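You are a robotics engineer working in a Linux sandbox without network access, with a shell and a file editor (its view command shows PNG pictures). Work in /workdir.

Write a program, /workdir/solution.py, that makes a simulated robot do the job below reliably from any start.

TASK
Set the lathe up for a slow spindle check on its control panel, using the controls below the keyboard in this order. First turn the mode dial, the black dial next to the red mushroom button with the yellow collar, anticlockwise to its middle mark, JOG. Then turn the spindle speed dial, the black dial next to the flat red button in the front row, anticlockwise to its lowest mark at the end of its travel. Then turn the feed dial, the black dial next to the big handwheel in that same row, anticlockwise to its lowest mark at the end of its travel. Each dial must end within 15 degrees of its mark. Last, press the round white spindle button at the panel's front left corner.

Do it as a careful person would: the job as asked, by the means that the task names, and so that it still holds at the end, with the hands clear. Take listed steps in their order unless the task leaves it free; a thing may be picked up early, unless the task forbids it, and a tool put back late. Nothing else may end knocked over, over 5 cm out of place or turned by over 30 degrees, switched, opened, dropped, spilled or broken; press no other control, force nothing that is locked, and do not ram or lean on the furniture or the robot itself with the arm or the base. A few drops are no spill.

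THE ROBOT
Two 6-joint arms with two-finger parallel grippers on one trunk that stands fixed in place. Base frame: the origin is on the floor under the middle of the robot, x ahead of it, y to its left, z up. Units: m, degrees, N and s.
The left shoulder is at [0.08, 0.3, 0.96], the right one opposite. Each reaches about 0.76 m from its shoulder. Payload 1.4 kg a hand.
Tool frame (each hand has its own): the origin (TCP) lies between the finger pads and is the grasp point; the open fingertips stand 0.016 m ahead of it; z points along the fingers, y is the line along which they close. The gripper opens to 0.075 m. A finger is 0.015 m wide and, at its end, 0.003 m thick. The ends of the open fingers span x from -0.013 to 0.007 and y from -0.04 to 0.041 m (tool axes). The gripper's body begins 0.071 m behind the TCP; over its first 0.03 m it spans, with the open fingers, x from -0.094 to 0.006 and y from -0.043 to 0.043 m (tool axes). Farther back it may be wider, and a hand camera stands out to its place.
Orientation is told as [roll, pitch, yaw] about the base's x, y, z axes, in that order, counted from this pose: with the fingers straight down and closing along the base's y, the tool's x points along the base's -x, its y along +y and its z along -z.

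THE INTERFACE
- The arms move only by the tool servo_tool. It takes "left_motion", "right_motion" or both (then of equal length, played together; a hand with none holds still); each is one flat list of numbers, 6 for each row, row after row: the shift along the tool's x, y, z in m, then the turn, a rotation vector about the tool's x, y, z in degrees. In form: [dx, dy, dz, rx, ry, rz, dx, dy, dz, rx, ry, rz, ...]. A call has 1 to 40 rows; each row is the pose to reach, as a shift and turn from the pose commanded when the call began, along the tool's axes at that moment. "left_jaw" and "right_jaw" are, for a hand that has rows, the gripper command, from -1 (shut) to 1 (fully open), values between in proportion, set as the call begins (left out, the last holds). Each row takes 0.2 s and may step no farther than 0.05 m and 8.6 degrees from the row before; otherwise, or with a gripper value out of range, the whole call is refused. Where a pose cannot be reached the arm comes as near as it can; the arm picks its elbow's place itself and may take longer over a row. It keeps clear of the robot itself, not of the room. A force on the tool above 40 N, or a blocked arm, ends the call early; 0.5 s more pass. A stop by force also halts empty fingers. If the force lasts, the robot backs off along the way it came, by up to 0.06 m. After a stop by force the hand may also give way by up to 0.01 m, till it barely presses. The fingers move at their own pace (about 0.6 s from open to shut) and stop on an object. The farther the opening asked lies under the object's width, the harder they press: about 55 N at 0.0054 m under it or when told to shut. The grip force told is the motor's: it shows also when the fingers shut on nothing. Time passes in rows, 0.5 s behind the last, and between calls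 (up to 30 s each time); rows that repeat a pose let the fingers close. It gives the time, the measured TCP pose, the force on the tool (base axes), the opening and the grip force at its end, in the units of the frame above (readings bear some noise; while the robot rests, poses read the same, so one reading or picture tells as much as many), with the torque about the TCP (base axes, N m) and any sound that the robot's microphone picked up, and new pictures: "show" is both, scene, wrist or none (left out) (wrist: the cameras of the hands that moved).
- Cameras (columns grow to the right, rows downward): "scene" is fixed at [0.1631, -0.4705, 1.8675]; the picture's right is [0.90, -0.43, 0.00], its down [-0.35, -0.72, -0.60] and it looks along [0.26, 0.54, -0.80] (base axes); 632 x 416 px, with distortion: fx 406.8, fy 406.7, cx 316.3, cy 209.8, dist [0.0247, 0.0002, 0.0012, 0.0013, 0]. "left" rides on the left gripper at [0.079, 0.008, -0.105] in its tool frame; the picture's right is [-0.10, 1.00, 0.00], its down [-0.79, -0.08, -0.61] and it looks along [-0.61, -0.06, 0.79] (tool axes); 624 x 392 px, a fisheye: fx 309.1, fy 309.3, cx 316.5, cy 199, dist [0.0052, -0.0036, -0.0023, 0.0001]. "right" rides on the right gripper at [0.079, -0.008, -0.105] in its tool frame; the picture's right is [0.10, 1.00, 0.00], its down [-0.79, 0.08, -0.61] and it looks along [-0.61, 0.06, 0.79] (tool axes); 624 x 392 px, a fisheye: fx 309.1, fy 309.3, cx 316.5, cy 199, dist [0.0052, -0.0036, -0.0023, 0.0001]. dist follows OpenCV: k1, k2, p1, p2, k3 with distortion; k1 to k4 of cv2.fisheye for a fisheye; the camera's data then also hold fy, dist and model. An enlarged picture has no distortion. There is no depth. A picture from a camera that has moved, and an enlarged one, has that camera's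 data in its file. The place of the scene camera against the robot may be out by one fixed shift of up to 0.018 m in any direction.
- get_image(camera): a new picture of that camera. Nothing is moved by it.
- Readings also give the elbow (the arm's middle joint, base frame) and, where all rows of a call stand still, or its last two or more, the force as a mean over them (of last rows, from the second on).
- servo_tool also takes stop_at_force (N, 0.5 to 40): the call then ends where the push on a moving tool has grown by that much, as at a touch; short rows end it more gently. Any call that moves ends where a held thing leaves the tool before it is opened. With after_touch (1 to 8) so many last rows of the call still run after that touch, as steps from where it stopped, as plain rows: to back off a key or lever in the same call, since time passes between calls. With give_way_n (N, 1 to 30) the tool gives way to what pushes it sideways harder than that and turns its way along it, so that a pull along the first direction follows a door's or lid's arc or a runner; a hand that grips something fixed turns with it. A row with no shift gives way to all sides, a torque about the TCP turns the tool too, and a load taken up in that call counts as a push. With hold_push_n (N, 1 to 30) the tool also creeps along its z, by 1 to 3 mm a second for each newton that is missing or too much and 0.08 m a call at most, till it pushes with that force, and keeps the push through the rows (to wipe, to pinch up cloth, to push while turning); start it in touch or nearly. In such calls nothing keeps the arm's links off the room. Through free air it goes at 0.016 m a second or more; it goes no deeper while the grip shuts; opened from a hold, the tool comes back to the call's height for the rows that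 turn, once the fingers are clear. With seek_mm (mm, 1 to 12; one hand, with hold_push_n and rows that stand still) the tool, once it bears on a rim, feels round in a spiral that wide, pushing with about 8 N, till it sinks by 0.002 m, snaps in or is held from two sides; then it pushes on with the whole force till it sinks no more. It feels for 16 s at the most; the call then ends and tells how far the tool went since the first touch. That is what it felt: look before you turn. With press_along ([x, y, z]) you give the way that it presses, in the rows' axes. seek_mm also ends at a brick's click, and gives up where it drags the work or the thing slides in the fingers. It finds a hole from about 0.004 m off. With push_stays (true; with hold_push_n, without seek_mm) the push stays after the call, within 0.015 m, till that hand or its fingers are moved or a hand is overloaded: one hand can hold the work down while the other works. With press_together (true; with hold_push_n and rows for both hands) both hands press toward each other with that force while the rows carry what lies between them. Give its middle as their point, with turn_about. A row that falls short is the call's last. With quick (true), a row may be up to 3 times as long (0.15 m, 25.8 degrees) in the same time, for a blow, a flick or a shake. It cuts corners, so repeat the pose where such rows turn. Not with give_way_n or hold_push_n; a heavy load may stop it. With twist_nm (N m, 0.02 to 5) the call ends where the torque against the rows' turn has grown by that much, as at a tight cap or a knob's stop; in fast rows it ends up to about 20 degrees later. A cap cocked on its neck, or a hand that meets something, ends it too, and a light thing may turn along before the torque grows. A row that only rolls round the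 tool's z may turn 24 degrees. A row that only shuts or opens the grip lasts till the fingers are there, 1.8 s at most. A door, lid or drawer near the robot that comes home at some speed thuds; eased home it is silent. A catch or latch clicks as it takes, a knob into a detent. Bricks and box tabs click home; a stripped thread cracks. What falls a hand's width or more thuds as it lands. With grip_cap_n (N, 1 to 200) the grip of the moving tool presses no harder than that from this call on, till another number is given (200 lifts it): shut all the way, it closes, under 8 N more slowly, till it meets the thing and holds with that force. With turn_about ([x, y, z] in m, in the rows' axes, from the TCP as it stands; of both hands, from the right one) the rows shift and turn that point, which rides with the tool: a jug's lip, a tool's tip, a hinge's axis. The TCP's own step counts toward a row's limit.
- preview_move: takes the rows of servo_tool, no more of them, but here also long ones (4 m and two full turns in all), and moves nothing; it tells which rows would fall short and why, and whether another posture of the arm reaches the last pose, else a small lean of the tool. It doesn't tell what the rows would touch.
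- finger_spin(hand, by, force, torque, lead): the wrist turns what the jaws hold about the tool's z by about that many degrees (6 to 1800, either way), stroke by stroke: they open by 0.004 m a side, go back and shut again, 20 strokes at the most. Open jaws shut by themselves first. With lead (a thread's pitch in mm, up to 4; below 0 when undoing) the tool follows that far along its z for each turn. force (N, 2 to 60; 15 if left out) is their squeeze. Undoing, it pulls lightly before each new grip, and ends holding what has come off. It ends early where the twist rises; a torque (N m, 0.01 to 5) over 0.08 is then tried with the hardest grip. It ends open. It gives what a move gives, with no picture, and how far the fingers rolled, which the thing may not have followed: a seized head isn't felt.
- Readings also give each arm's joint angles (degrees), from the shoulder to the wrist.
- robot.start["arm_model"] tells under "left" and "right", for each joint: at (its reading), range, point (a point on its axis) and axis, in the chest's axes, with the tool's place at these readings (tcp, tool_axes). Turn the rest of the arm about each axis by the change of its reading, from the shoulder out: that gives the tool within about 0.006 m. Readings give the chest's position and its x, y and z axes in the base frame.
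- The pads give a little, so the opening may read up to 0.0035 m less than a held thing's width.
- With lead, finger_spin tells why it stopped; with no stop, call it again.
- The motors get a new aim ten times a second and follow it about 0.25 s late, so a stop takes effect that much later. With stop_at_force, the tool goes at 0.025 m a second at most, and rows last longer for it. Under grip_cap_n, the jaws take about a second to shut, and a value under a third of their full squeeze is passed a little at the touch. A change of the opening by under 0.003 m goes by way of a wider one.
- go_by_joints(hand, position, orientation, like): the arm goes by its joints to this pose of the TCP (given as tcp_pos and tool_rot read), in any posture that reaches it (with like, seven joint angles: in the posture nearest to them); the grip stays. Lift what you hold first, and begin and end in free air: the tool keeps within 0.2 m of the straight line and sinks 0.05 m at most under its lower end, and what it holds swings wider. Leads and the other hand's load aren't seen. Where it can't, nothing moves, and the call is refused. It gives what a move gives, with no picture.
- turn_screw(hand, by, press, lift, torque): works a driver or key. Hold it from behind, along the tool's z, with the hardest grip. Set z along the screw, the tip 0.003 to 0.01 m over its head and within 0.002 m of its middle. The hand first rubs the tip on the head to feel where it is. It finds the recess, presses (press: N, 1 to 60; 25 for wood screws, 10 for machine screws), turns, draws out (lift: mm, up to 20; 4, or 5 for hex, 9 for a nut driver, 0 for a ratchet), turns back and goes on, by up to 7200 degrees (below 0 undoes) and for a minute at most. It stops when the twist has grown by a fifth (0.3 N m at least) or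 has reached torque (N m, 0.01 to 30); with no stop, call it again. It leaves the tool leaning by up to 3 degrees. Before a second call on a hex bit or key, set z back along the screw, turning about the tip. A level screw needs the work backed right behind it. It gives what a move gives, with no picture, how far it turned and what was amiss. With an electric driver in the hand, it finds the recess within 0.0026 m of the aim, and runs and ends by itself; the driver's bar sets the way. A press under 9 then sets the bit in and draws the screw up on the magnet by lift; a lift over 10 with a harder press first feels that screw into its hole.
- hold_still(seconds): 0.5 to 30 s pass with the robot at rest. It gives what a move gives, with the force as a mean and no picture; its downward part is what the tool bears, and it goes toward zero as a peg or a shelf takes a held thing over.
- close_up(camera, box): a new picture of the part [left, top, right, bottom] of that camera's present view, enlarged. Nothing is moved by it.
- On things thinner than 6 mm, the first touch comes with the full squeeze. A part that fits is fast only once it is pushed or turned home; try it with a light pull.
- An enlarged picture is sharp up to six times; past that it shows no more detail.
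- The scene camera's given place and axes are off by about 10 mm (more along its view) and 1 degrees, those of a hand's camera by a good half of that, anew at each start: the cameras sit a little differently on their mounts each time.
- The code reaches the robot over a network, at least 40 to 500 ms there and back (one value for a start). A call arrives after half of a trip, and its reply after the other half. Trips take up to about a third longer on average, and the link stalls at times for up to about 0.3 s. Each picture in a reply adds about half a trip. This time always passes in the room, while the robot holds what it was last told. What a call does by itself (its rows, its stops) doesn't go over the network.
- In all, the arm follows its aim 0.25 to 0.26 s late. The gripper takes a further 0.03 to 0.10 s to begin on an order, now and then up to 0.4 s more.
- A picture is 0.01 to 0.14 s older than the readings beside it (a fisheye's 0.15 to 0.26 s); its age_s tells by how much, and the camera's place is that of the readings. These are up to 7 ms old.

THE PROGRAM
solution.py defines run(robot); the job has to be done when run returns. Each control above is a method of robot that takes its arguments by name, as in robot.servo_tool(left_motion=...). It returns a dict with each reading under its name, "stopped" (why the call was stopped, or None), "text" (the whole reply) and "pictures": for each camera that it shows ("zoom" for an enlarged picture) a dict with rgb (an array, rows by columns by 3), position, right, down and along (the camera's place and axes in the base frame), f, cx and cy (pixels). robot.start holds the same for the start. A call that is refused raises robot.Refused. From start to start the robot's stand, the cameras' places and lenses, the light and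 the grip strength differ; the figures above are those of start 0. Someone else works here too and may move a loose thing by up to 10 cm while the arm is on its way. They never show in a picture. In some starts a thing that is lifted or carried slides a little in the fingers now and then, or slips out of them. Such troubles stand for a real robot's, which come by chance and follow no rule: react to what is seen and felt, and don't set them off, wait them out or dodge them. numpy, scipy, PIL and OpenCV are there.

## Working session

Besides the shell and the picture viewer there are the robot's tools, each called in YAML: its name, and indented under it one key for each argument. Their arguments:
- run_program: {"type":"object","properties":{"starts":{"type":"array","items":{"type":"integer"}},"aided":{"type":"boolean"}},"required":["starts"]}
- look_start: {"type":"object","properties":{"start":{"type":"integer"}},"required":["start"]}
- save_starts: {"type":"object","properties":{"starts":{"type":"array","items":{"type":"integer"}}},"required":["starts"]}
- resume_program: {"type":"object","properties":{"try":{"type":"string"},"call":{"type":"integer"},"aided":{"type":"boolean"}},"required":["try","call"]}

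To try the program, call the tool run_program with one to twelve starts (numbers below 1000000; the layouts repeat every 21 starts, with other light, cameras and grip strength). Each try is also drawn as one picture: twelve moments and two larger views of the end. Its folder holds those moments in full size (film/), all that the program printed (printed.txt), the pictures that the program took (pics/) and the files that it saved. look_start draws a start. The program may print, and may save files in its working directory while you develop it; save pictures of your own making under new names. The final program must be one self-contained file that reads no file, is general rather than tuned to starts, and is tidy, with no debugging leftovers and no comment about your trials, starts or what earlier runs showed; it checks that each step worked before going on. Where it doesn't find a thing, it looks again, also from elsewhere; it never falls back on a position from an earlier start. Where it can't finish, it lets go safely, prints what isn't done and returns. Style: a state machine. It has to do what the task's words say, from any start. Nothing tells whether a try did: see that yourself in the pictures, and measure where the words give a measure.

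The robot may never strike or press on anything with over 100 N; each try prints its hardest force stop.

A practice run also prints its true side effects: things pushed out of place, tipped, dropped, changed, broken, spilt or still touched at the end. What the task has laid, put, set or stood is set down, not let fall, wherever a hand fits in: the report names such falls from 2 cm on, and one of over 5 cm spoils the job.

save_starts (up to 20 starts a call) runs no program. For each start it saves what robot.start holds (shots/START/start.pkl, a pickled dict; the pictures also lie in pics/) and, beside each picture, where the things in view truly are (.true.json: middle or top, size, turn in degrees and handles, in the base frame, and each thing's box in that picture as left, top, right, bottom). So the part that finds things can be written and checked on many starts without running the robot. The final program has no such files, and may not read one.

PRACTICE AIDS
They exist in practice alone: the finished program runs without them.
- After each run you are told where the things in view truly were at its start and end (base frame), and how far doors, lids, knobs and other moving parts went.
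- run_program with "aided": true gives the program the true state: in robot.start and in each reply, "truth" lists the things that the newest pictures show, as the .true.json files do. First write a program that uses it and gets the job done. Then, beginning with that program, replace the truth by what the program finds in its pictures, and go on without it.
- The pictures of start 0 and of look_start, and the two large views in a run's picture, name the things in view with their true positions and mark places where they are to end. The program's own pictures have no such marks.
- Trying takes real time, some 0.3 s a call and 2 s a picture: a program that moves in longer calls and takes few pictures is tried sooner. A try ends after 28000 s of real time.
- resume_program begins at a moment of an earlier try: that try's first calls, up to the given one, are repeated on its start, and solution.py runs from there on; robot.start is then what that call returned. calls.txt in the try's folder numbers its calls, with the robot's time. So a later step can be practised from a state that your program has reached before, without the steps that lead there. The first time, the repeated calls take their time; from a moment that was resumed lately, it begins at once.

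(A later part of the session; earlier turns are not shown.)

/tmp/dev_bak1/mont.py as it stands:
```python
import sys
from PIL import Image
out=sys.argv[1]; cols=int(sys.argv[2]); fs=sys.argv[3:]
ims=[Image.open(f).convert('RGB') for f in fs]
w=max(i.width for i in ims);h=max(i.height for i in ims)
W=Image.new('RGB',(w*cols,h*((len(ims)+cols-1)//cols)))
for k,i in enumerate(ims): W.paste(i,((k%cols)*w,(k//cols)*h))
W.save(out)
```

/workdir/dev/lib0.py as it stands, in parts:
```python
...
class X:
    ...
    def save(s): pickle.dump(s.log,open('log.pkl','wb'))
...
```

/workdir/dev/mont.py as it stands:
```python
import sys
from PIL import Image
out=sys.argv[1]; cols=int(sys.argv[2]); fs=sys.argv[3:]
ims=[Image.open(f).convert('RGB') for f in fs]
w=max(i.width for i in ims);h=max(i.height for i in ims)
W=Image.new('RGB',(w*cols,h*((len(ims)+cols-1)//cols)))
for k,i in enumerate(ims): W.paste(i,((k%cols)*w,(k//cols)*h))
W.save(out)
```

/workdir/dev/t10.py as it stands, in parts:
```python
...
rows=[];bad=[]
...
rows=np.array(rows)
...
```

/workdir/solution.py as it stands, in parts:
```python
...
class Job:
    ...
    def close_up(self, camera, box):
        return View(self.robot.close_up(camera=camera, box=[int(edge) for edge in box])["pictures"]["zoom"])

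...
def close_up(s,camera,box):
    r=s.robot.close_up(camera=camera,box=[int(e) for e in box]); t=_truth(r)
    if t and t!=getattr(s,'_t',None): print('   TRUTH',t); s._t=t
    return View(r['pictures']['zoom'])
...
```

View /workdir/runs/013_start1/film.png

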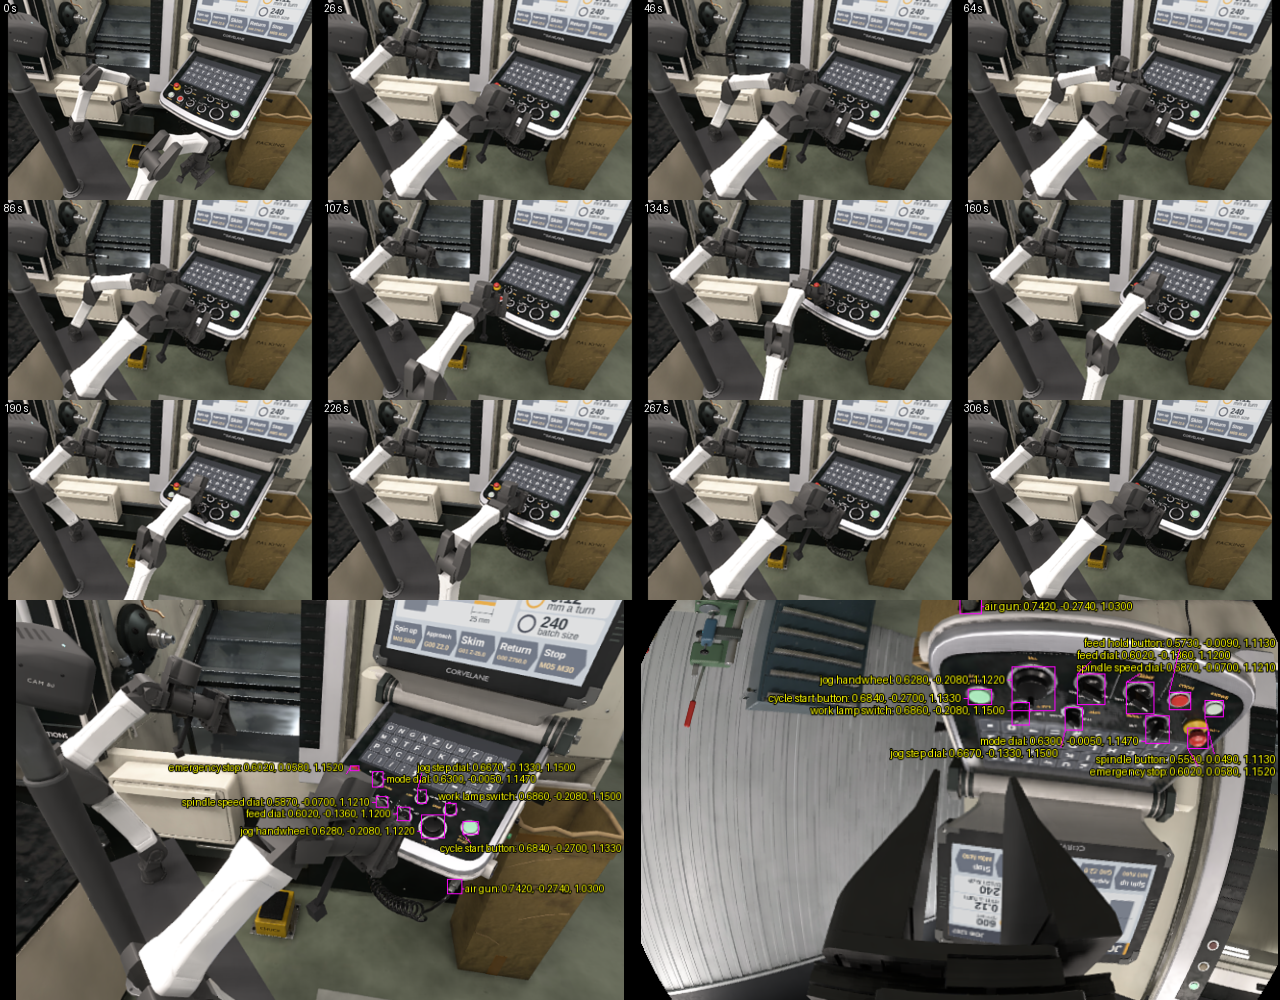

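```bash
cd /workdir; tail -n 16 runs/013_start1/calls.txt; tail -n 14 runs/013_start1/log.txt | cut -c1-60; grep -n "PR" dev/kin.py | head; python3 dev/mont.py dev/b.png 2 $(ls runs/013_start6/film/* | tail -1) $(ls runs/013_start5/film/* | tail -1) $(ls runs/013_start6/film/* | head -1) $(ls runs/013_start5/film/* | head -1)
```

```text
212 285.0 s close_up
213 285.4 s close_up
214 286.8 s servo_tool
215 288.0 s servo_tool
216 289.1 s servo_tool
217 290.1 s servo_tool
218 291.2 s servo_tool
219 292.1 s servo_tool
220 293.1 s servo_tool
221 294.1 s servo_tool
222 295.1 s servo_tool
223 296.0 s servo_tool
224 297.0 s servo_tool
225 297.9 s servo_tool
226 300.1 s servo_tool
227 305.7 s servo_tool
290.1 l n1 tip [-71.4 -67.1  18.3] az 39.9 elb 54 lead [-0.3
291.2 l n1 tip [-69.4 -64.3  11.7] az 39.9 elb 54 lead [-0.2
   MISS [ 0.6  0.7 -0.8]
292.1 l n1 tip [-70.1 -63.0  11.3] az 39.8 elb 55 lead [-0.1
293.1 l n1 tip [-69.4 -63.5   8.5] az 39.8 elb 55 lead [-0.2
294.1 l n1 tip [-68.7 -63.1   5.3] az 39.7 elb 56 lead [-0.3
295.1 l n1 tip [-68.1 -62.7   4.7] az 39.7 elb 56 lead [-0.4
296.0 l n1 tip [-67.8 -62.2   4.0] az 39.5 elb 57 lead [-0.5
297.0 l n1 tip [-67.7 -62.1   3.9] az 39.5 elb 58 lead [-0.6
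297.9 l n1 tip [-66.9 -61.7   3.2] az 39.5 elb 58 lead [-0.7
The spindle button is pressed.
300.1 l n7 tip [-90.3 -93.7  58.7] az 40.4 elb 57 lead [ 0.1
305.7 l n24 tip [-357.4 -126.9  158.5] az 12.7 elb 74 lead [
The lathe is set up for the spindle check.
48:PR=np.c_[U,V,N]
```

View /workdir/dev/b.png

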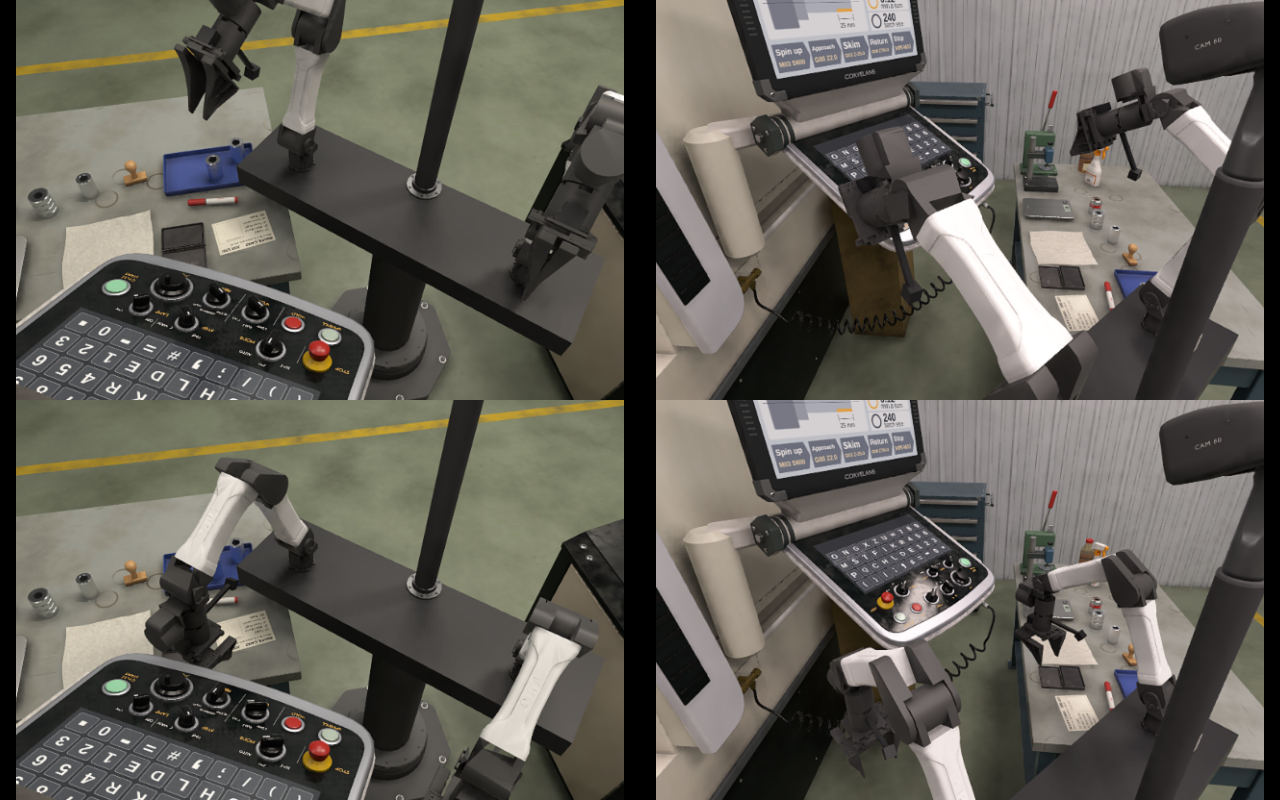

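```bash
cd /workdir/dev; cat > e6.py <<'E'
import numpy as np
from scipy.spatial.transform import Rotation
import cv2
np.set_printoptions(suppress=True,precision=1)
N=np.array([-0.4226*np.cos(np.radians(12.5)),-0.4226*np.sin(np.radians(12.5)),0.9063])
def run(robot):
    r=robot.hold_still(seconds=0.5)
    ax=Rotation.from_euler("xyz", r["left_tool_rot"], degrees=True).as_matrix()*(-1,1,-1)
    n=ax.T@N; p0=np.array(r['left_tcp_pos'])
    def go(ds,**o):
        r=robot.servo_tool(left_motion=[float(v) for d in ds for v in (*(n*d/1000),0,0,0)],**o)
        b=[t.get('now') for t in r.get('truth',[]) if t['name']=='spindle button']
        print('  ',len(ds),round(ds[-1],1),'pos',(np.array(r['left_tcp_pos'])-p0)@ax*1000,'h %.1f'%((np.array(r['left_tcp_pos'])-p0)@N*1000),'Fn %.1f'%(np.array(r['left_ft_force'])@N),[l for l in r['text'].split('\n') if 'heard' in l],r['stopped'],b)
    def pic(name):
        v=robot.close_up(camera='left',box=[160,150,480,390])['pictures']['zoom']['rgb']
        cv2.imwrite(name+'.png',np.asarray(v)[...,::-1])
    go([20,40]); pic('s0'); go([-20,-40])
    k=0
    for depth,rows in((24,4),(24,2),(24,8),(24,16),(30,3),(18,3),(24,4),(24,6)):
        print('press',depth,rows)
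        go(list(np.linspace(0,-depth,rows+1)[1:]))
        go([0,0])
        go(list(np.linspace(0,depth,4)[1:]))
        k+=1
        if k<3: go([20,40]); pic(f's{k}'); go([-20,-40])
        else: go([10]); go([-10])
E
cp e6.py ../solution.py; python3 -c "
import kin; print(kin.PR)"
```

```text
[[ 0.24699901  0.8782265  -0.40952374]
 [-0.96901573  0.22385713 -0.10438629]
 [ 0.          0.42261826  0.90630779]]
```

resume_program:
  try: "013_start1"
  call: 218
  aided: true

```text
start 1: the program ran to its end; ended at 349 s after 46 calls; force stops 1, the hardest at 40 N; side effects: none; picture: runs/014_start1/film.png
truly, at the start (base frame, m): mode dial middle [0.63, -0.005, 1.147], turned to 120.0 degrees (shut 0.0, open 120.0); spindle speed dial middle [0.587, -0.07, 1.121], turned to 120.0 degrees (shut 0.0, open 120.0); feed dial middle [0.602, -0.136, 1.12], turned to 60.0 degrees (shut 0.0, open 120.0); spindle button middle [0.559, 0.049, 1.113], slid to -0.0 (shut 0.0, open 0.003); route card middle [0.283, -0.396, 0.72], turned -37.0 degrees; ink pad middle [0.413, -0.485, 0.728], turned -45.0 degrees; marker pen middle [0.251, -0.527, 0.729], turned -51.0 degrees; jog handwheel middle [0.628, -0.208, 1.122], turned to 0.0 degrees (shut 0.0, open 360.0); air gun middle [0.742, -0.274, 1.03], turned 14.0 degrees; cycle start button middle [0.684, -0.27, 1.133], slid to -0.0 (shut 0.0, open 0.003); air gun trigger middle [0.741, -0.275, 1.055], turned to -0.0 degrees (shut 0.0, open 5.0); white wiper cloth middle [0.526, -0.636, 0.723], its own corners [[0.368, -0.65, 0.725], [0.533, -0.791, 0.723], [0.677, -0.624, 0.724], [0.511, -0.483, 0.723]], 100% lying open; work lamp switch middle [0.686, -0.208, 1.15], turned to 90.0 degrees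 (shut 0.0, open 90.0); feed hold button middle [0.573, -0.009, 1.113], slid to -0.0 (shut 0.0, open 0.003); emergency stop middle [0.602, 0.058, 1.152], slid to 0.0 (shut 0.0, open 0.007); jog step dial middle [0.667, -0.133, 1.15], turned to 0.0 degrees (shut 0.0, open 90.0)
truly, at the end (base frame, m): mode dial middle [0.63, -0.005, 1.147], turned to 60.1 degrees (shut 0.0, open 120.0); spindle speed dial middle [0.587, -0.07, 1.121], turned to 0.2 degrees (shut 0.0, open 120.0); feed dial middle [0.602, -0.136, 1.12], turned to 0.3 degrees (shut 0.0, open 120.0); spindle button middle [0.559, 0.049, 1.113], slid to -0.0 (shut 0.0, open 0.003); emergency stop middle [0.602, 0.058, 1.152], slid to 0.0 (shut 0.0, open 0.007); feed hold button middle [0.573, -0.009, 1.113], slid to -0.0 (shut 0.0, open 0.003); jog step dial middle [0.667, -0.133, 1.15], turned to 0.0 degrees (shut 0.0, open 90.0); jog handwheel middle [0.628, -0.208, 1.122], turned to 0.0 degrees (shut 0.0, open 360.0); work lamp switch middle [0.686, -0.208, 1.15], turned to 90.0 degrees (shut 0.0, open 90.0); cycle start button middle [0.684, -0.27, 1.133], slid to -0.0 (shut 0.0, open 0.003); air gun trigger middle [0.741, -0.275, 1.055], turned to -0.0 degrees (shut 0.0, open 5.0); air gun middle [0.742, -0.274, 1.03], turned 14.0 degrees
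truly, parts that move: mode dial turns from 0 (shut) to 120 (open) degrees: 120 at the start, 60.1 to 120 on the way, 60.1 at the end; spindle speed dial turns from 0 (shut) to 120 (open) degrees: 120 at the start, 0.2 to 120 on the way, 0.2 at the end; feed dial turns from 0 (shut) to 120 (open) degrees: 60 at the start, 0.3 to 60.8 on the way, 0.3 at the end; spindle button slides from 0 (shut) to 3 (open) mm: -0 at the start, -0 to 3 on the way, -0 at the end; jog handwheel turns from 0 (shut) to 360 (open) degrees: 0 at the start, 0 to 0 on the way, 0 at the end; cycle start button slides from 0 (shut) to 3 (open) mm: -0 at the start, -0 to -0 on the way, -0 at the end; air gun trigger turns from 0 (shut) to 5 (open) degrees: -0 at the start, -0 to -0 on the way, -0 at the end; work lamp switch turns from 0 (shut) to 90 (open) degrees: 90 at the start, 90 to 90 on the way, 90 at the end
s [ 0.7 -1.9  3.1] h -2.8 Fn 2.7 ['heard: click'] None [-0.0]
press 24 2
   2 -24.0 pos [ 1.2 -1.1 10. ] h -8.6 Fn 7.8 ['heard: click'] None [0.003]
   2 0 pos [ 1.3 -1.3 10. ] h -8.6 Fn 6.1 [] None [0.003]
   3 24.0 pos [-0.5 -0.5  1.4] h -0.8 Fn -4.1 [] None [-0.0]
   2 40 pos [-26.    1.9 -29.8] h 39.5 Fn 1.1 [] None [-0.0]
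   2 -40 pos [-2.3 -2.7  2.1] h -0.2 Fn 3.4 ['heard: click'] None [-0.0]
press 24 8
   8 -24.0 pos [ 1.6 -1.8  9.4] h -8.3 Fn 7.7 ['heard: click'] None [0.003]
   2 0 pos [ 1.7 -1.8  9.4] h -8.4 Fn 6.4 [] None [0.003]
   3 24.0 pos [-0.   0.   1.4] h -1.1 Fn -3.7 [] None [-0.0]
   1 10 pos [-6.5  2.1 -6.4] h 9.0 Fn -4.0 [] None [-0.0]
   1 -10 pos [0.3 0.8 0.7] h -0.8 Fn 1.7 [] None [-0.0]
press 24 16
   16 -24.0 pos [ 1.4 -0.1  9.7] h -8.4 Fn 4.6 ['heard: click, click'] None [0.003]
   2 0 pos [ 1.4 -0.1  9.8] h -8.5 Fn 6.0 [] None [0.003]
   3 24.0 pos [-1.3  0.6  0.1] h 0.8 Fn -2.4 [] None [-0.0]
   1 10 pos [-6.4  2.3 -5.9] h 8.6 Fn -3.7 [] None [-0.0]
   1 -10 pos [-2.4  1.9 -0.3] h 1.7 Fn 2.1 [] None [-0.0]
press 30 3
   3 -30.0 pos [-0.8  0.4  6.9] h -4.9 Fn -0.3 ['heard: click'] stopped in row 3 (left hand): the force on the tool passed its limit at 40 N (the readings are from after the stop); the commanded pose is now the measured one [0.0005]
   2 0 pos [-0.7  0.6  6.9] h -4.9 Fn 1.0 [] None [0.0006]
   3 30.0 pos [-17.8   3.2 -16.2] h 23.7 Fn -3.1 [] None [-0.0]
   1 10 pos [-23.3   3.3 -23.9] h 33.2 Fn -3.3 [] None [-0.0]
   1 -10 pos [-16.5   1.5 -15.9] h 22.8 Fn 1.9 [] None [-0.0]
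press 18 3
   3 -18.0 pos [-2.8 -0.4  0.6] h 1.3 Fn 2.6 [] None [-0.0]
   2 0 pos [-2.7 -0.3  0.6] h 1.3 Fn 2.0 [] None [-0.0]
   3 18.0 pos [-12.6   1.5 -11.2] h 16.6 Fn -4.1 [] None [-0.0]
   1 10 pos [-20.1   2.4 -21.1] h 29.1 Fn -3.4 [] None [-0.0]
   1 -10 pos [-15.    1.4 -15.1] h 21.2 Fn 1.6 [] None [-0.0]
press 24 4
   4 -24.0 pos [-0.3 -1.1  5.4] h -4.0 Fn 3.6 [] None [0.0001]
   2 0 pos [-0.  -1.   5.6] h -4.3 Fn 2.5 [] None [0.0001]
   3 24.0 pos [-16.3   1.8 -14.6] h 21.6 Fn -2.5 [] None [-0.0]
   1 10 pos [-23.3   2.9 -24.5] h 33.7 Fn -5.7 [] None [-0.0]
   1 -10 pos [-15.7   2.1 -16.2] h 22.5 Fn 0.3 [] None [-0.0]
press 24 6
   6 -24.0 pos [ 0.3 -1.   5.4] h -4.4 Fn 2.3 [] None [0.0003]
   2 0 pos [ 0.3 -1.   5.4] h -4.4 Fn 1.7 [] None [0.0002]
   3 24.0 pos [-12.3   1.4 -10.8] h 16.1 Fn -1.8 [] None [-0.0]
   1 10 pos [-23.4   2.4 -23.2] h 32.7 Fn -2.2 [] None [-0.0]
   1 -10 pos [-14.   -0.4 -14.2] h 19.8 Fn 1.7 [] None [-0.0]
```

```bash
cd /workdir; head -n 12 runs/014_start1/printed.txt | cut -c1-200; ls runs/014_start1; python3 - <<'E'
from PIL import Image
ims=[Image.open(f'runs/014_start1/s{k}.png').rotate(180) for k in range(3)]
W=Image.new('RGB',(sum(i.width for i in ims),ims[0].height))
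x=0
for i in ims: W.paste(i,(x,0)); x+=i.width
W.save('dev/a.png'); print(W.size)
E
```

```text
   2 40 pos [-25.3   2.4 -30.8] h 39.9 Fn -3.5 [] None [-0.0]
   2 -40 pos [-2.  -0.6  2.7] h -0.9 Fn 3.3 ['heard: click'] None [-0.0]
press 24 4
   4 -24.0 pos [ 2.  -1.5  9.3] h -8.5 Fn 5.7 ['heard: click, click'] None [0.003]
   2 0 pos [ 2.1 -1.5  9.3] h -8.6 Fn 7.1 [] None [0.003]
   3 24.0 pos [ 1.2 -0.5  1.6] h -2.0 Fn -0.7 [] None [-0.0]
   2 40 pos [-23.6   1.4 -31.6] h 39.4 Fn -4.2 [] None [-0.0]
   2 -40 pos [ 0.7 -1.9  3.1] h -2.8 Fn 2.7 ['heard: click'] None [-0.0]
press 24 2
   2 -24.0 pos [ 1.2 -1.1 10. ] h -8.6 Fn 7.8 ['heard: click'] None [0.003]
   2 0 pos [ 1.3 -1.3 10. ] h -8.6 Fn 6.1 [] None [0.003]
   3 24.0 pos [-0.5 -0.5  1.4] h -0.8 Fn -4.1 [] None [-0.0]
calls.txt
film
film.png
pics
printed.txt
s0.png
s1.png
s2.png
solution.py
(1872, 624)
```

View /workdir/dev/a.png

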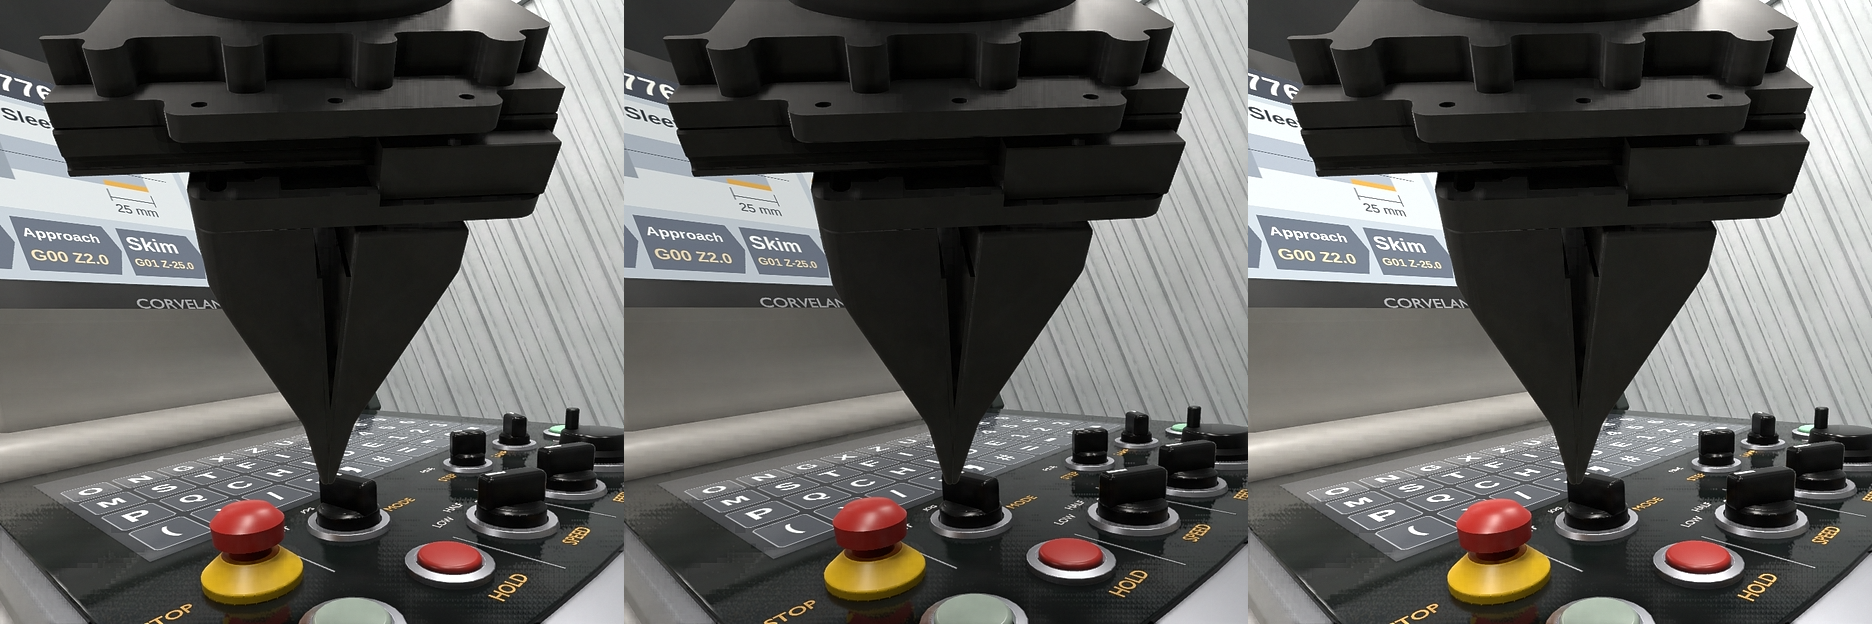

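```bash
cd /workdir/dev; cat > e7.py <<'E'
import numpy as np
from scipy.spatial.transform import Rotation
import cv2
np.set_printoptions(suppress=True,precision=1)
N=np.array([-0.4095,-0.1044,0.9063])
def run(robot):
    robot.servo_tool(right_motion=[v for k in range(1,11) for v in (0,0,0,0,-3.2*k,0)],right_jaw=1)
    r=robot.hold_still(seconds=0.5)
    ax=Rotation.from_euler("xyz", r["left_tool_rot"], degrees=True).as_matrix()*(-1,1,-1)
    n=ax.T@N; p0=np.array(r['left_tcp_pos'])
    def go(ds,quiet=False,**o):
        r=robot.servo_tool(left_motion=[float(v) for d in ds for v in (*(n*d/1000),0,0,0)],**o)
        b=[t.get('now') for t in r.get('truth',[]) if t['name']=='spindle button']
        h=[l for l in r['text'].split('\n') if 'heard' in l]
        if not quiet or h: print('  ',len(ds),round(ds[-1],1),'h %.1f'%((np.array(r['left_tcp_pos'])-p0)@N*1000),'Fn %.1f'%(np.array(r['left_ft_force'])@N),h,r['stopped'],b)
    def pic(name):
        v=robot.close_up(camera='right',box=[200,20,520,260])['pictures']['zoom']['rgb']
        cv2.imwrite(name+'.png',np.asarray(v)[...,::-1])
    pic('s0')
    print('static'); go([-2,-4],True)
    for k in range(14): go([-1.25])
    for k in range(8): go([2.6875])
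    pic('s1')
    k=1
    for depth,rows in((21,7),(21,7),(21,5),(21,5),(21,10),(21,10),(21,14),(21,7),(21,5)):
        print('press',depth,rows)
        go(list(np.linspace(0,-depth,rows+1)[1:]))
        go(list(np.linspace(0,depth+6,6)[1:]),True); go([-2,-4,-6],True)
        k+=1
        if k<4: pic(f's{k}')
E
cp e7.py ../solution.py
```

```text
(no output)
```

resume_program:
  try: "013_start1"
  call: 218
  aided: true

```text
start 1: the program ran to its end; ended at 369 s after 56 calls; force stops 0; side effects: none; picture: runs/015_start1/film.png
truly, at the start (base frame, m): mode dial middle [0.63, -0.005, 1.147], turned to 120.0 degrees (shut 0.0, open 120.0); spindle speed dial middle [0.587, -0.07, 1.121], turned to 120.0 degrees (shut 0.0, open 120.0); feed dial middle [0.602, -0.136, 1.12], turned to 60.0 degrees (shut 0.0, open 120.0); spindle button middle [0.559, 0.049, 1.113], slid to -0.0 (shut 0.0, open 0.003); route card middle [0.283, -0.396, 0.72], turned -37.0 degrees; ink pad middle [0.413, -0.485, 0.728], turned -45.0 degrees; marker pen middle [0.251, -0.527, 0.729], turned -51.0 degrees; jog handwheel middle [0.628, -0.208, 1.122], turned to 0.0 degrees (shut 0.0, open 360.0); air gun middle [0.742, -0.274, 1.03], turned 14.0 degrees; cycle start button middle [0.684, -0.27, 1.133], slid to -0.0 (shut 0.0, open 0.003); air gun trigger middle [0.741, -0.275, 1.055], turned to -0.0 degrees (shut 0.0, open 5.0); white wiper cloth middle [0.526, -0.636, 0.723], its own corners [[0.368, -0.65, 0.725], [0.533, -0.791, 0.723], [0.677, -0.624, 0.724], [0.511, -0.483, 0.723]], 100% lying open; work lamp switch middle [0.686, -0.208, 1.15], turned to 90.0 degrees (shut 0.0, open 90.0); feed hold button middle [0.573, -0.009, 1.113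], slid to -0.0 (shut 0.0, open 0.003); emergency stop middle [0.602, 0.058, 1.152], slid to 0.0 (shut 0.0, open 0.007); jog step dial middle [0.667, -0.133, 1.15], turned to 0.0 degrees (shut 0.0, open 90.0)
truly, at the end (base frame, m): mode dial middle [0.63, -0.005, 1.147], turned to 60.1 degrees (shut 0.0, open 120.0); spindle speed dial middle [0.587, -0.07, 1.121], turned to 0.2 degrees (shut 0.0, open 120.0); feed dial middle [0.602, -0.136, 1.12], turned to 0.3 degrees (shut 0.0, open 120.0); spindle button middle [0.559, 0.049, 1.113], slid to -0.0 (shut 0.0, open 0.003); emergency stop middle [0.602, 0.058, 1.152], slid to 0.0 (shut 0.0, open 0.007); feed hold button middle [0.573, -0.009, 1.113], slid to -0.0 (shut 0.0, open 0.003); jog step dial middle [0.667, -0.133, 1.15], turned to 0.0 degrees (shut 0.0, open 90.0); jog handwheel middle [0.628, -0.208, 1.122], turned to 0.0 degrees (shut 0.0, open 360.0); work lamp switch middle [0.686, -0.208, 1.15], turned to 90.0 degrees (shut 0.0, open 90.0); cycle start button middle [0.684, -0.27, 1.133], slid to -0.0 (shut 0.0, open 0.003); air gun middle [0.742, -0.274, 1.03], turned 14.0 degrees
truly, parts that move: mode dial turns from 0 (shut) to 120 (open) degrees: 120 at the start, 60.1 to 120 on the way, 60.1 at the end; spindle speed dial turns from 0 (shut) to 120 (open) degrees: 120 at the start, 0.2 to 120 on the way, 0.2 at the end; feed dial turns from 0 (shut) to 120 (open) degrees: 60 at the start, 0.3 to 60 on the way, 0.3 at the end; spindle button slides from 0 (shut) to 3 (open) mm: -0 at the start, -0 to 3 on the way, -0 at the end; jog handwheel turns from 0 (shut) to 360 (open) degrees: 0 at the start, 0 to 0 on the way, 0 at the end; cycle start button slides from 0 (shut) to 3 (open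) mm: -0 at the start, -0 to -0 on the way, -0 at the end; air gun trigger turns from 0 (shut) to 5 (open) degrees: -0 at the start, -0 to -0 on the way, -0 at the end; work lamp switch turns from 0 (shut) to 90 (open) degrees: 90 at the start, 90 to 90 on the way, 90 at the end
static
   1 -1.2 h -3.9 Fn -0.3 [] None [-0.0]
   1 -1.2 h -3.9 Fn 2.7 [] None [-0.0]
   1 -1.2 h -5.8 Fn 2.8 [] None [0.0011]
   1 -1.2 h -6.2 Fn 3.9 [] None [0.0014]
   1 -1.2 h -6.9 Fn 3.1 ['heard: click'] None [0.0021]
   1 -1.2 h -7.0 Fn 4.1 [] None [0.0021]
   1 -1.2 h -7.7 Fn 4.6 ['heard: click'] None [0.0027]
   1 -1.2 h -7.8 Fn 4.6 [] None [0.003]
   1 -1.2 h -7.9 Fn 3.7 [] None [0.0029]
   1 -1.2 h -8.0 Fn 5.4 [] None [0.003]
   1 -1.2 h -8.3 Fn 6.6 [] None [0.003]
   1 -1.2 h -8.4 Fn 6.3 [] None [0.003]
   1 -1.2 h -8.2 Fn 6.2 [] None [0.003]
   1 -1.2 h -8.3 Fn 6.0 [] None [0.003]
   1 2.7 h -8.2 Fn 4.8 [] None [0.003]
   1 2.7 h -8.0 Fn 4.1 [] None [0.003]
   1 2.7 h -6.8 Fn -0.1 [] None [0.0017]
   1 2.7 h -4.7 Fn -0.5 [] None [-0.0]
   1 2.7 h -4.9 Fn -2.3 [] None [-0.0]
   1 2.7 h -4.7 Fn -2.4 [] None [-0.0]
   1 2.7 h -3.9 Fn -1.6 [] None [-0.0]
   1 2.7 h -2.3 Fn -2.5 [] None [-0.0]
press 21 7
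   7 -21.0 h -8.3 Fn 6.7 ['heard: click'] None [0.003]
press 21 7
   7 -21.0 h -8.2 Fn 6.8 ['heard: click'] None [0.003]
press 21 5
   5 -21.0 h -8.4 Fn 6.2 ['heard: click'] None [0.003]
press 21 5
   5 -21.0 h -8.4 Fn 5.8 ['heard: click'] None [0.003]
press 21 10
   10 -21.0 h -8.2 Fn 5.5 ['heard: click'] None [0.003]
press 21 10
   10 -21.0 h -8.4 Fn 6.6 ['heard: click'] None [0.003]
press 21 14
   14 -21.0 h -8.1 Fn 5.3 ['heard: click, click'] None [0.003]
press 21 7
   7 -21.0 h -8.1 Fn 7.9 ['heard: click'] None [0.003]
press 21 5
   5 -21.0 h -8.4 Fn 6.8 ['heard: click'] None [0.003]
```

```bash
cd /workdir; python3 - <<'E'
from PIL import Image
ims=[Image.open(f'runs/015_start1/s{k}.png').rotate(180).resize((480,480)) for k in range(3)]
W=Image.new('RGB',(sum(i.width for i in ims),ims[0].height))
x=0
for i in ims: W.paste(i,(x,0)); x+=i.width
W.save('dev/a.png'); print(W.size)
E
```

```text
(1440, 480)
```

View /workdir/dev/a.png

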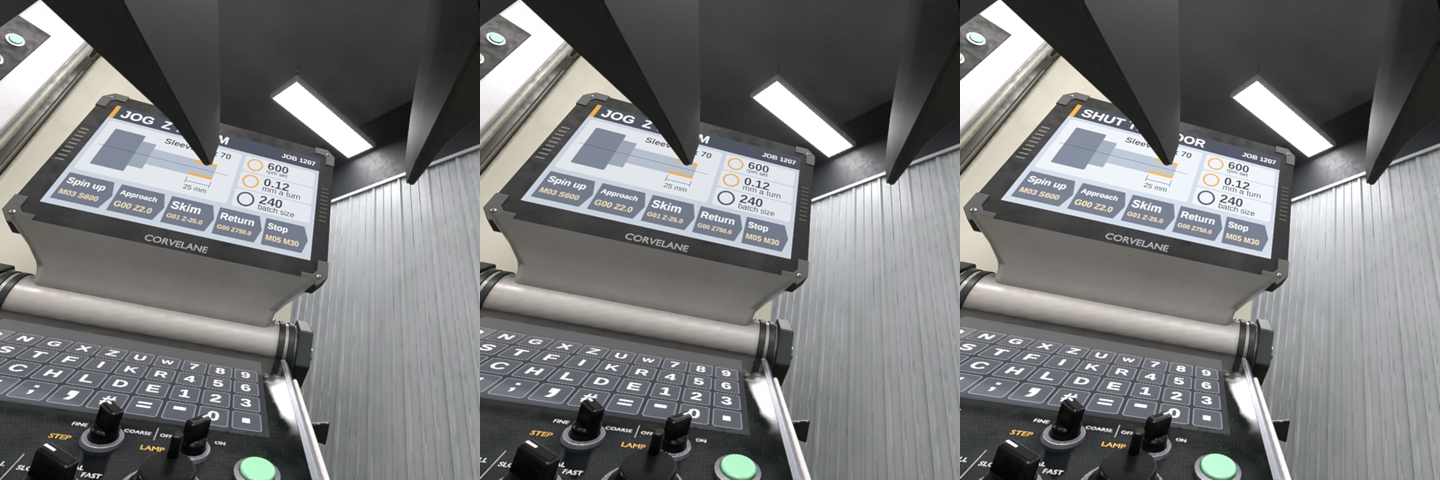

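```bash
cd /workdir/dev; cat >> t10.py <<'E'
k=rows[:,0]/np.sin(np.radians(rows[:,1]))
for lo,hi in((0,400),(400,500),(500,600),(600,700),(700,750),(750,800),(800,850),(850,900),(900,1000),(1000,9000)):
    m=(k>=lo)&(k<hi); e=rows[m,2]
    print('slant',lo,hi,m.sum(),'none',np.isnan(e).sum(),'max',np.round(np.nanmax(np.abs(e)),1) if np.isfinite(e).any() else None)
E
python3 t10.py | grep slant; for s in 5 1 6; do grep -A24 "The feed dial" ../runs/013_start$s/log.txt | grep POINTER | head -3; done; python3 - <<'E'
from PIL import Image
Image.open('../runs/015_start1/s3.png').rotate(180).crop((60,80,500,330)).save('a.png')
E
```

```text
slant 0 400 26 none 0 max 1.7
slant 400 500 41 none 0 max 1.8
slant 500 600 45 none 0 max 1.6
slant 600 700 23 none 2 max 1.8
slant 700 750 1 none 0 max 0.1
slant 750 800 8 none 1 max 1.4
slant 800 850 20 none 2 max 5.7
slant 850 900 16 none 2 max 4.0
slant 900 1000 16 none 1 max 5.8
slant 1000 9000 38 none 4 max 53.6
   POINTER mode -0.8 cam [ 135.5 -273.8  154.2]
   POINTER speed -58.8 cam [ 135.5 -274.0  154.3]
   POINTER feed -60.7 cam [ 135.5 -274.2  154.1]
   POINTER mode 0.4 cam [ 107.3 -275.5  150.4]
   POINTER speed -59.4 cam [ 107.3 -275.5  150.6]
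   POINTER feed -59.3 cam [ 107.1 -275.8  150.5]
   POINTER mode 1.4 cam [ 124.4 -273.3  154.5]
   POINTER speed -59.2 cam [ 124.3 -273.4  154.6]
   POINTER feed -59.8 cam [ 124.1 -273.5  154.5]
```

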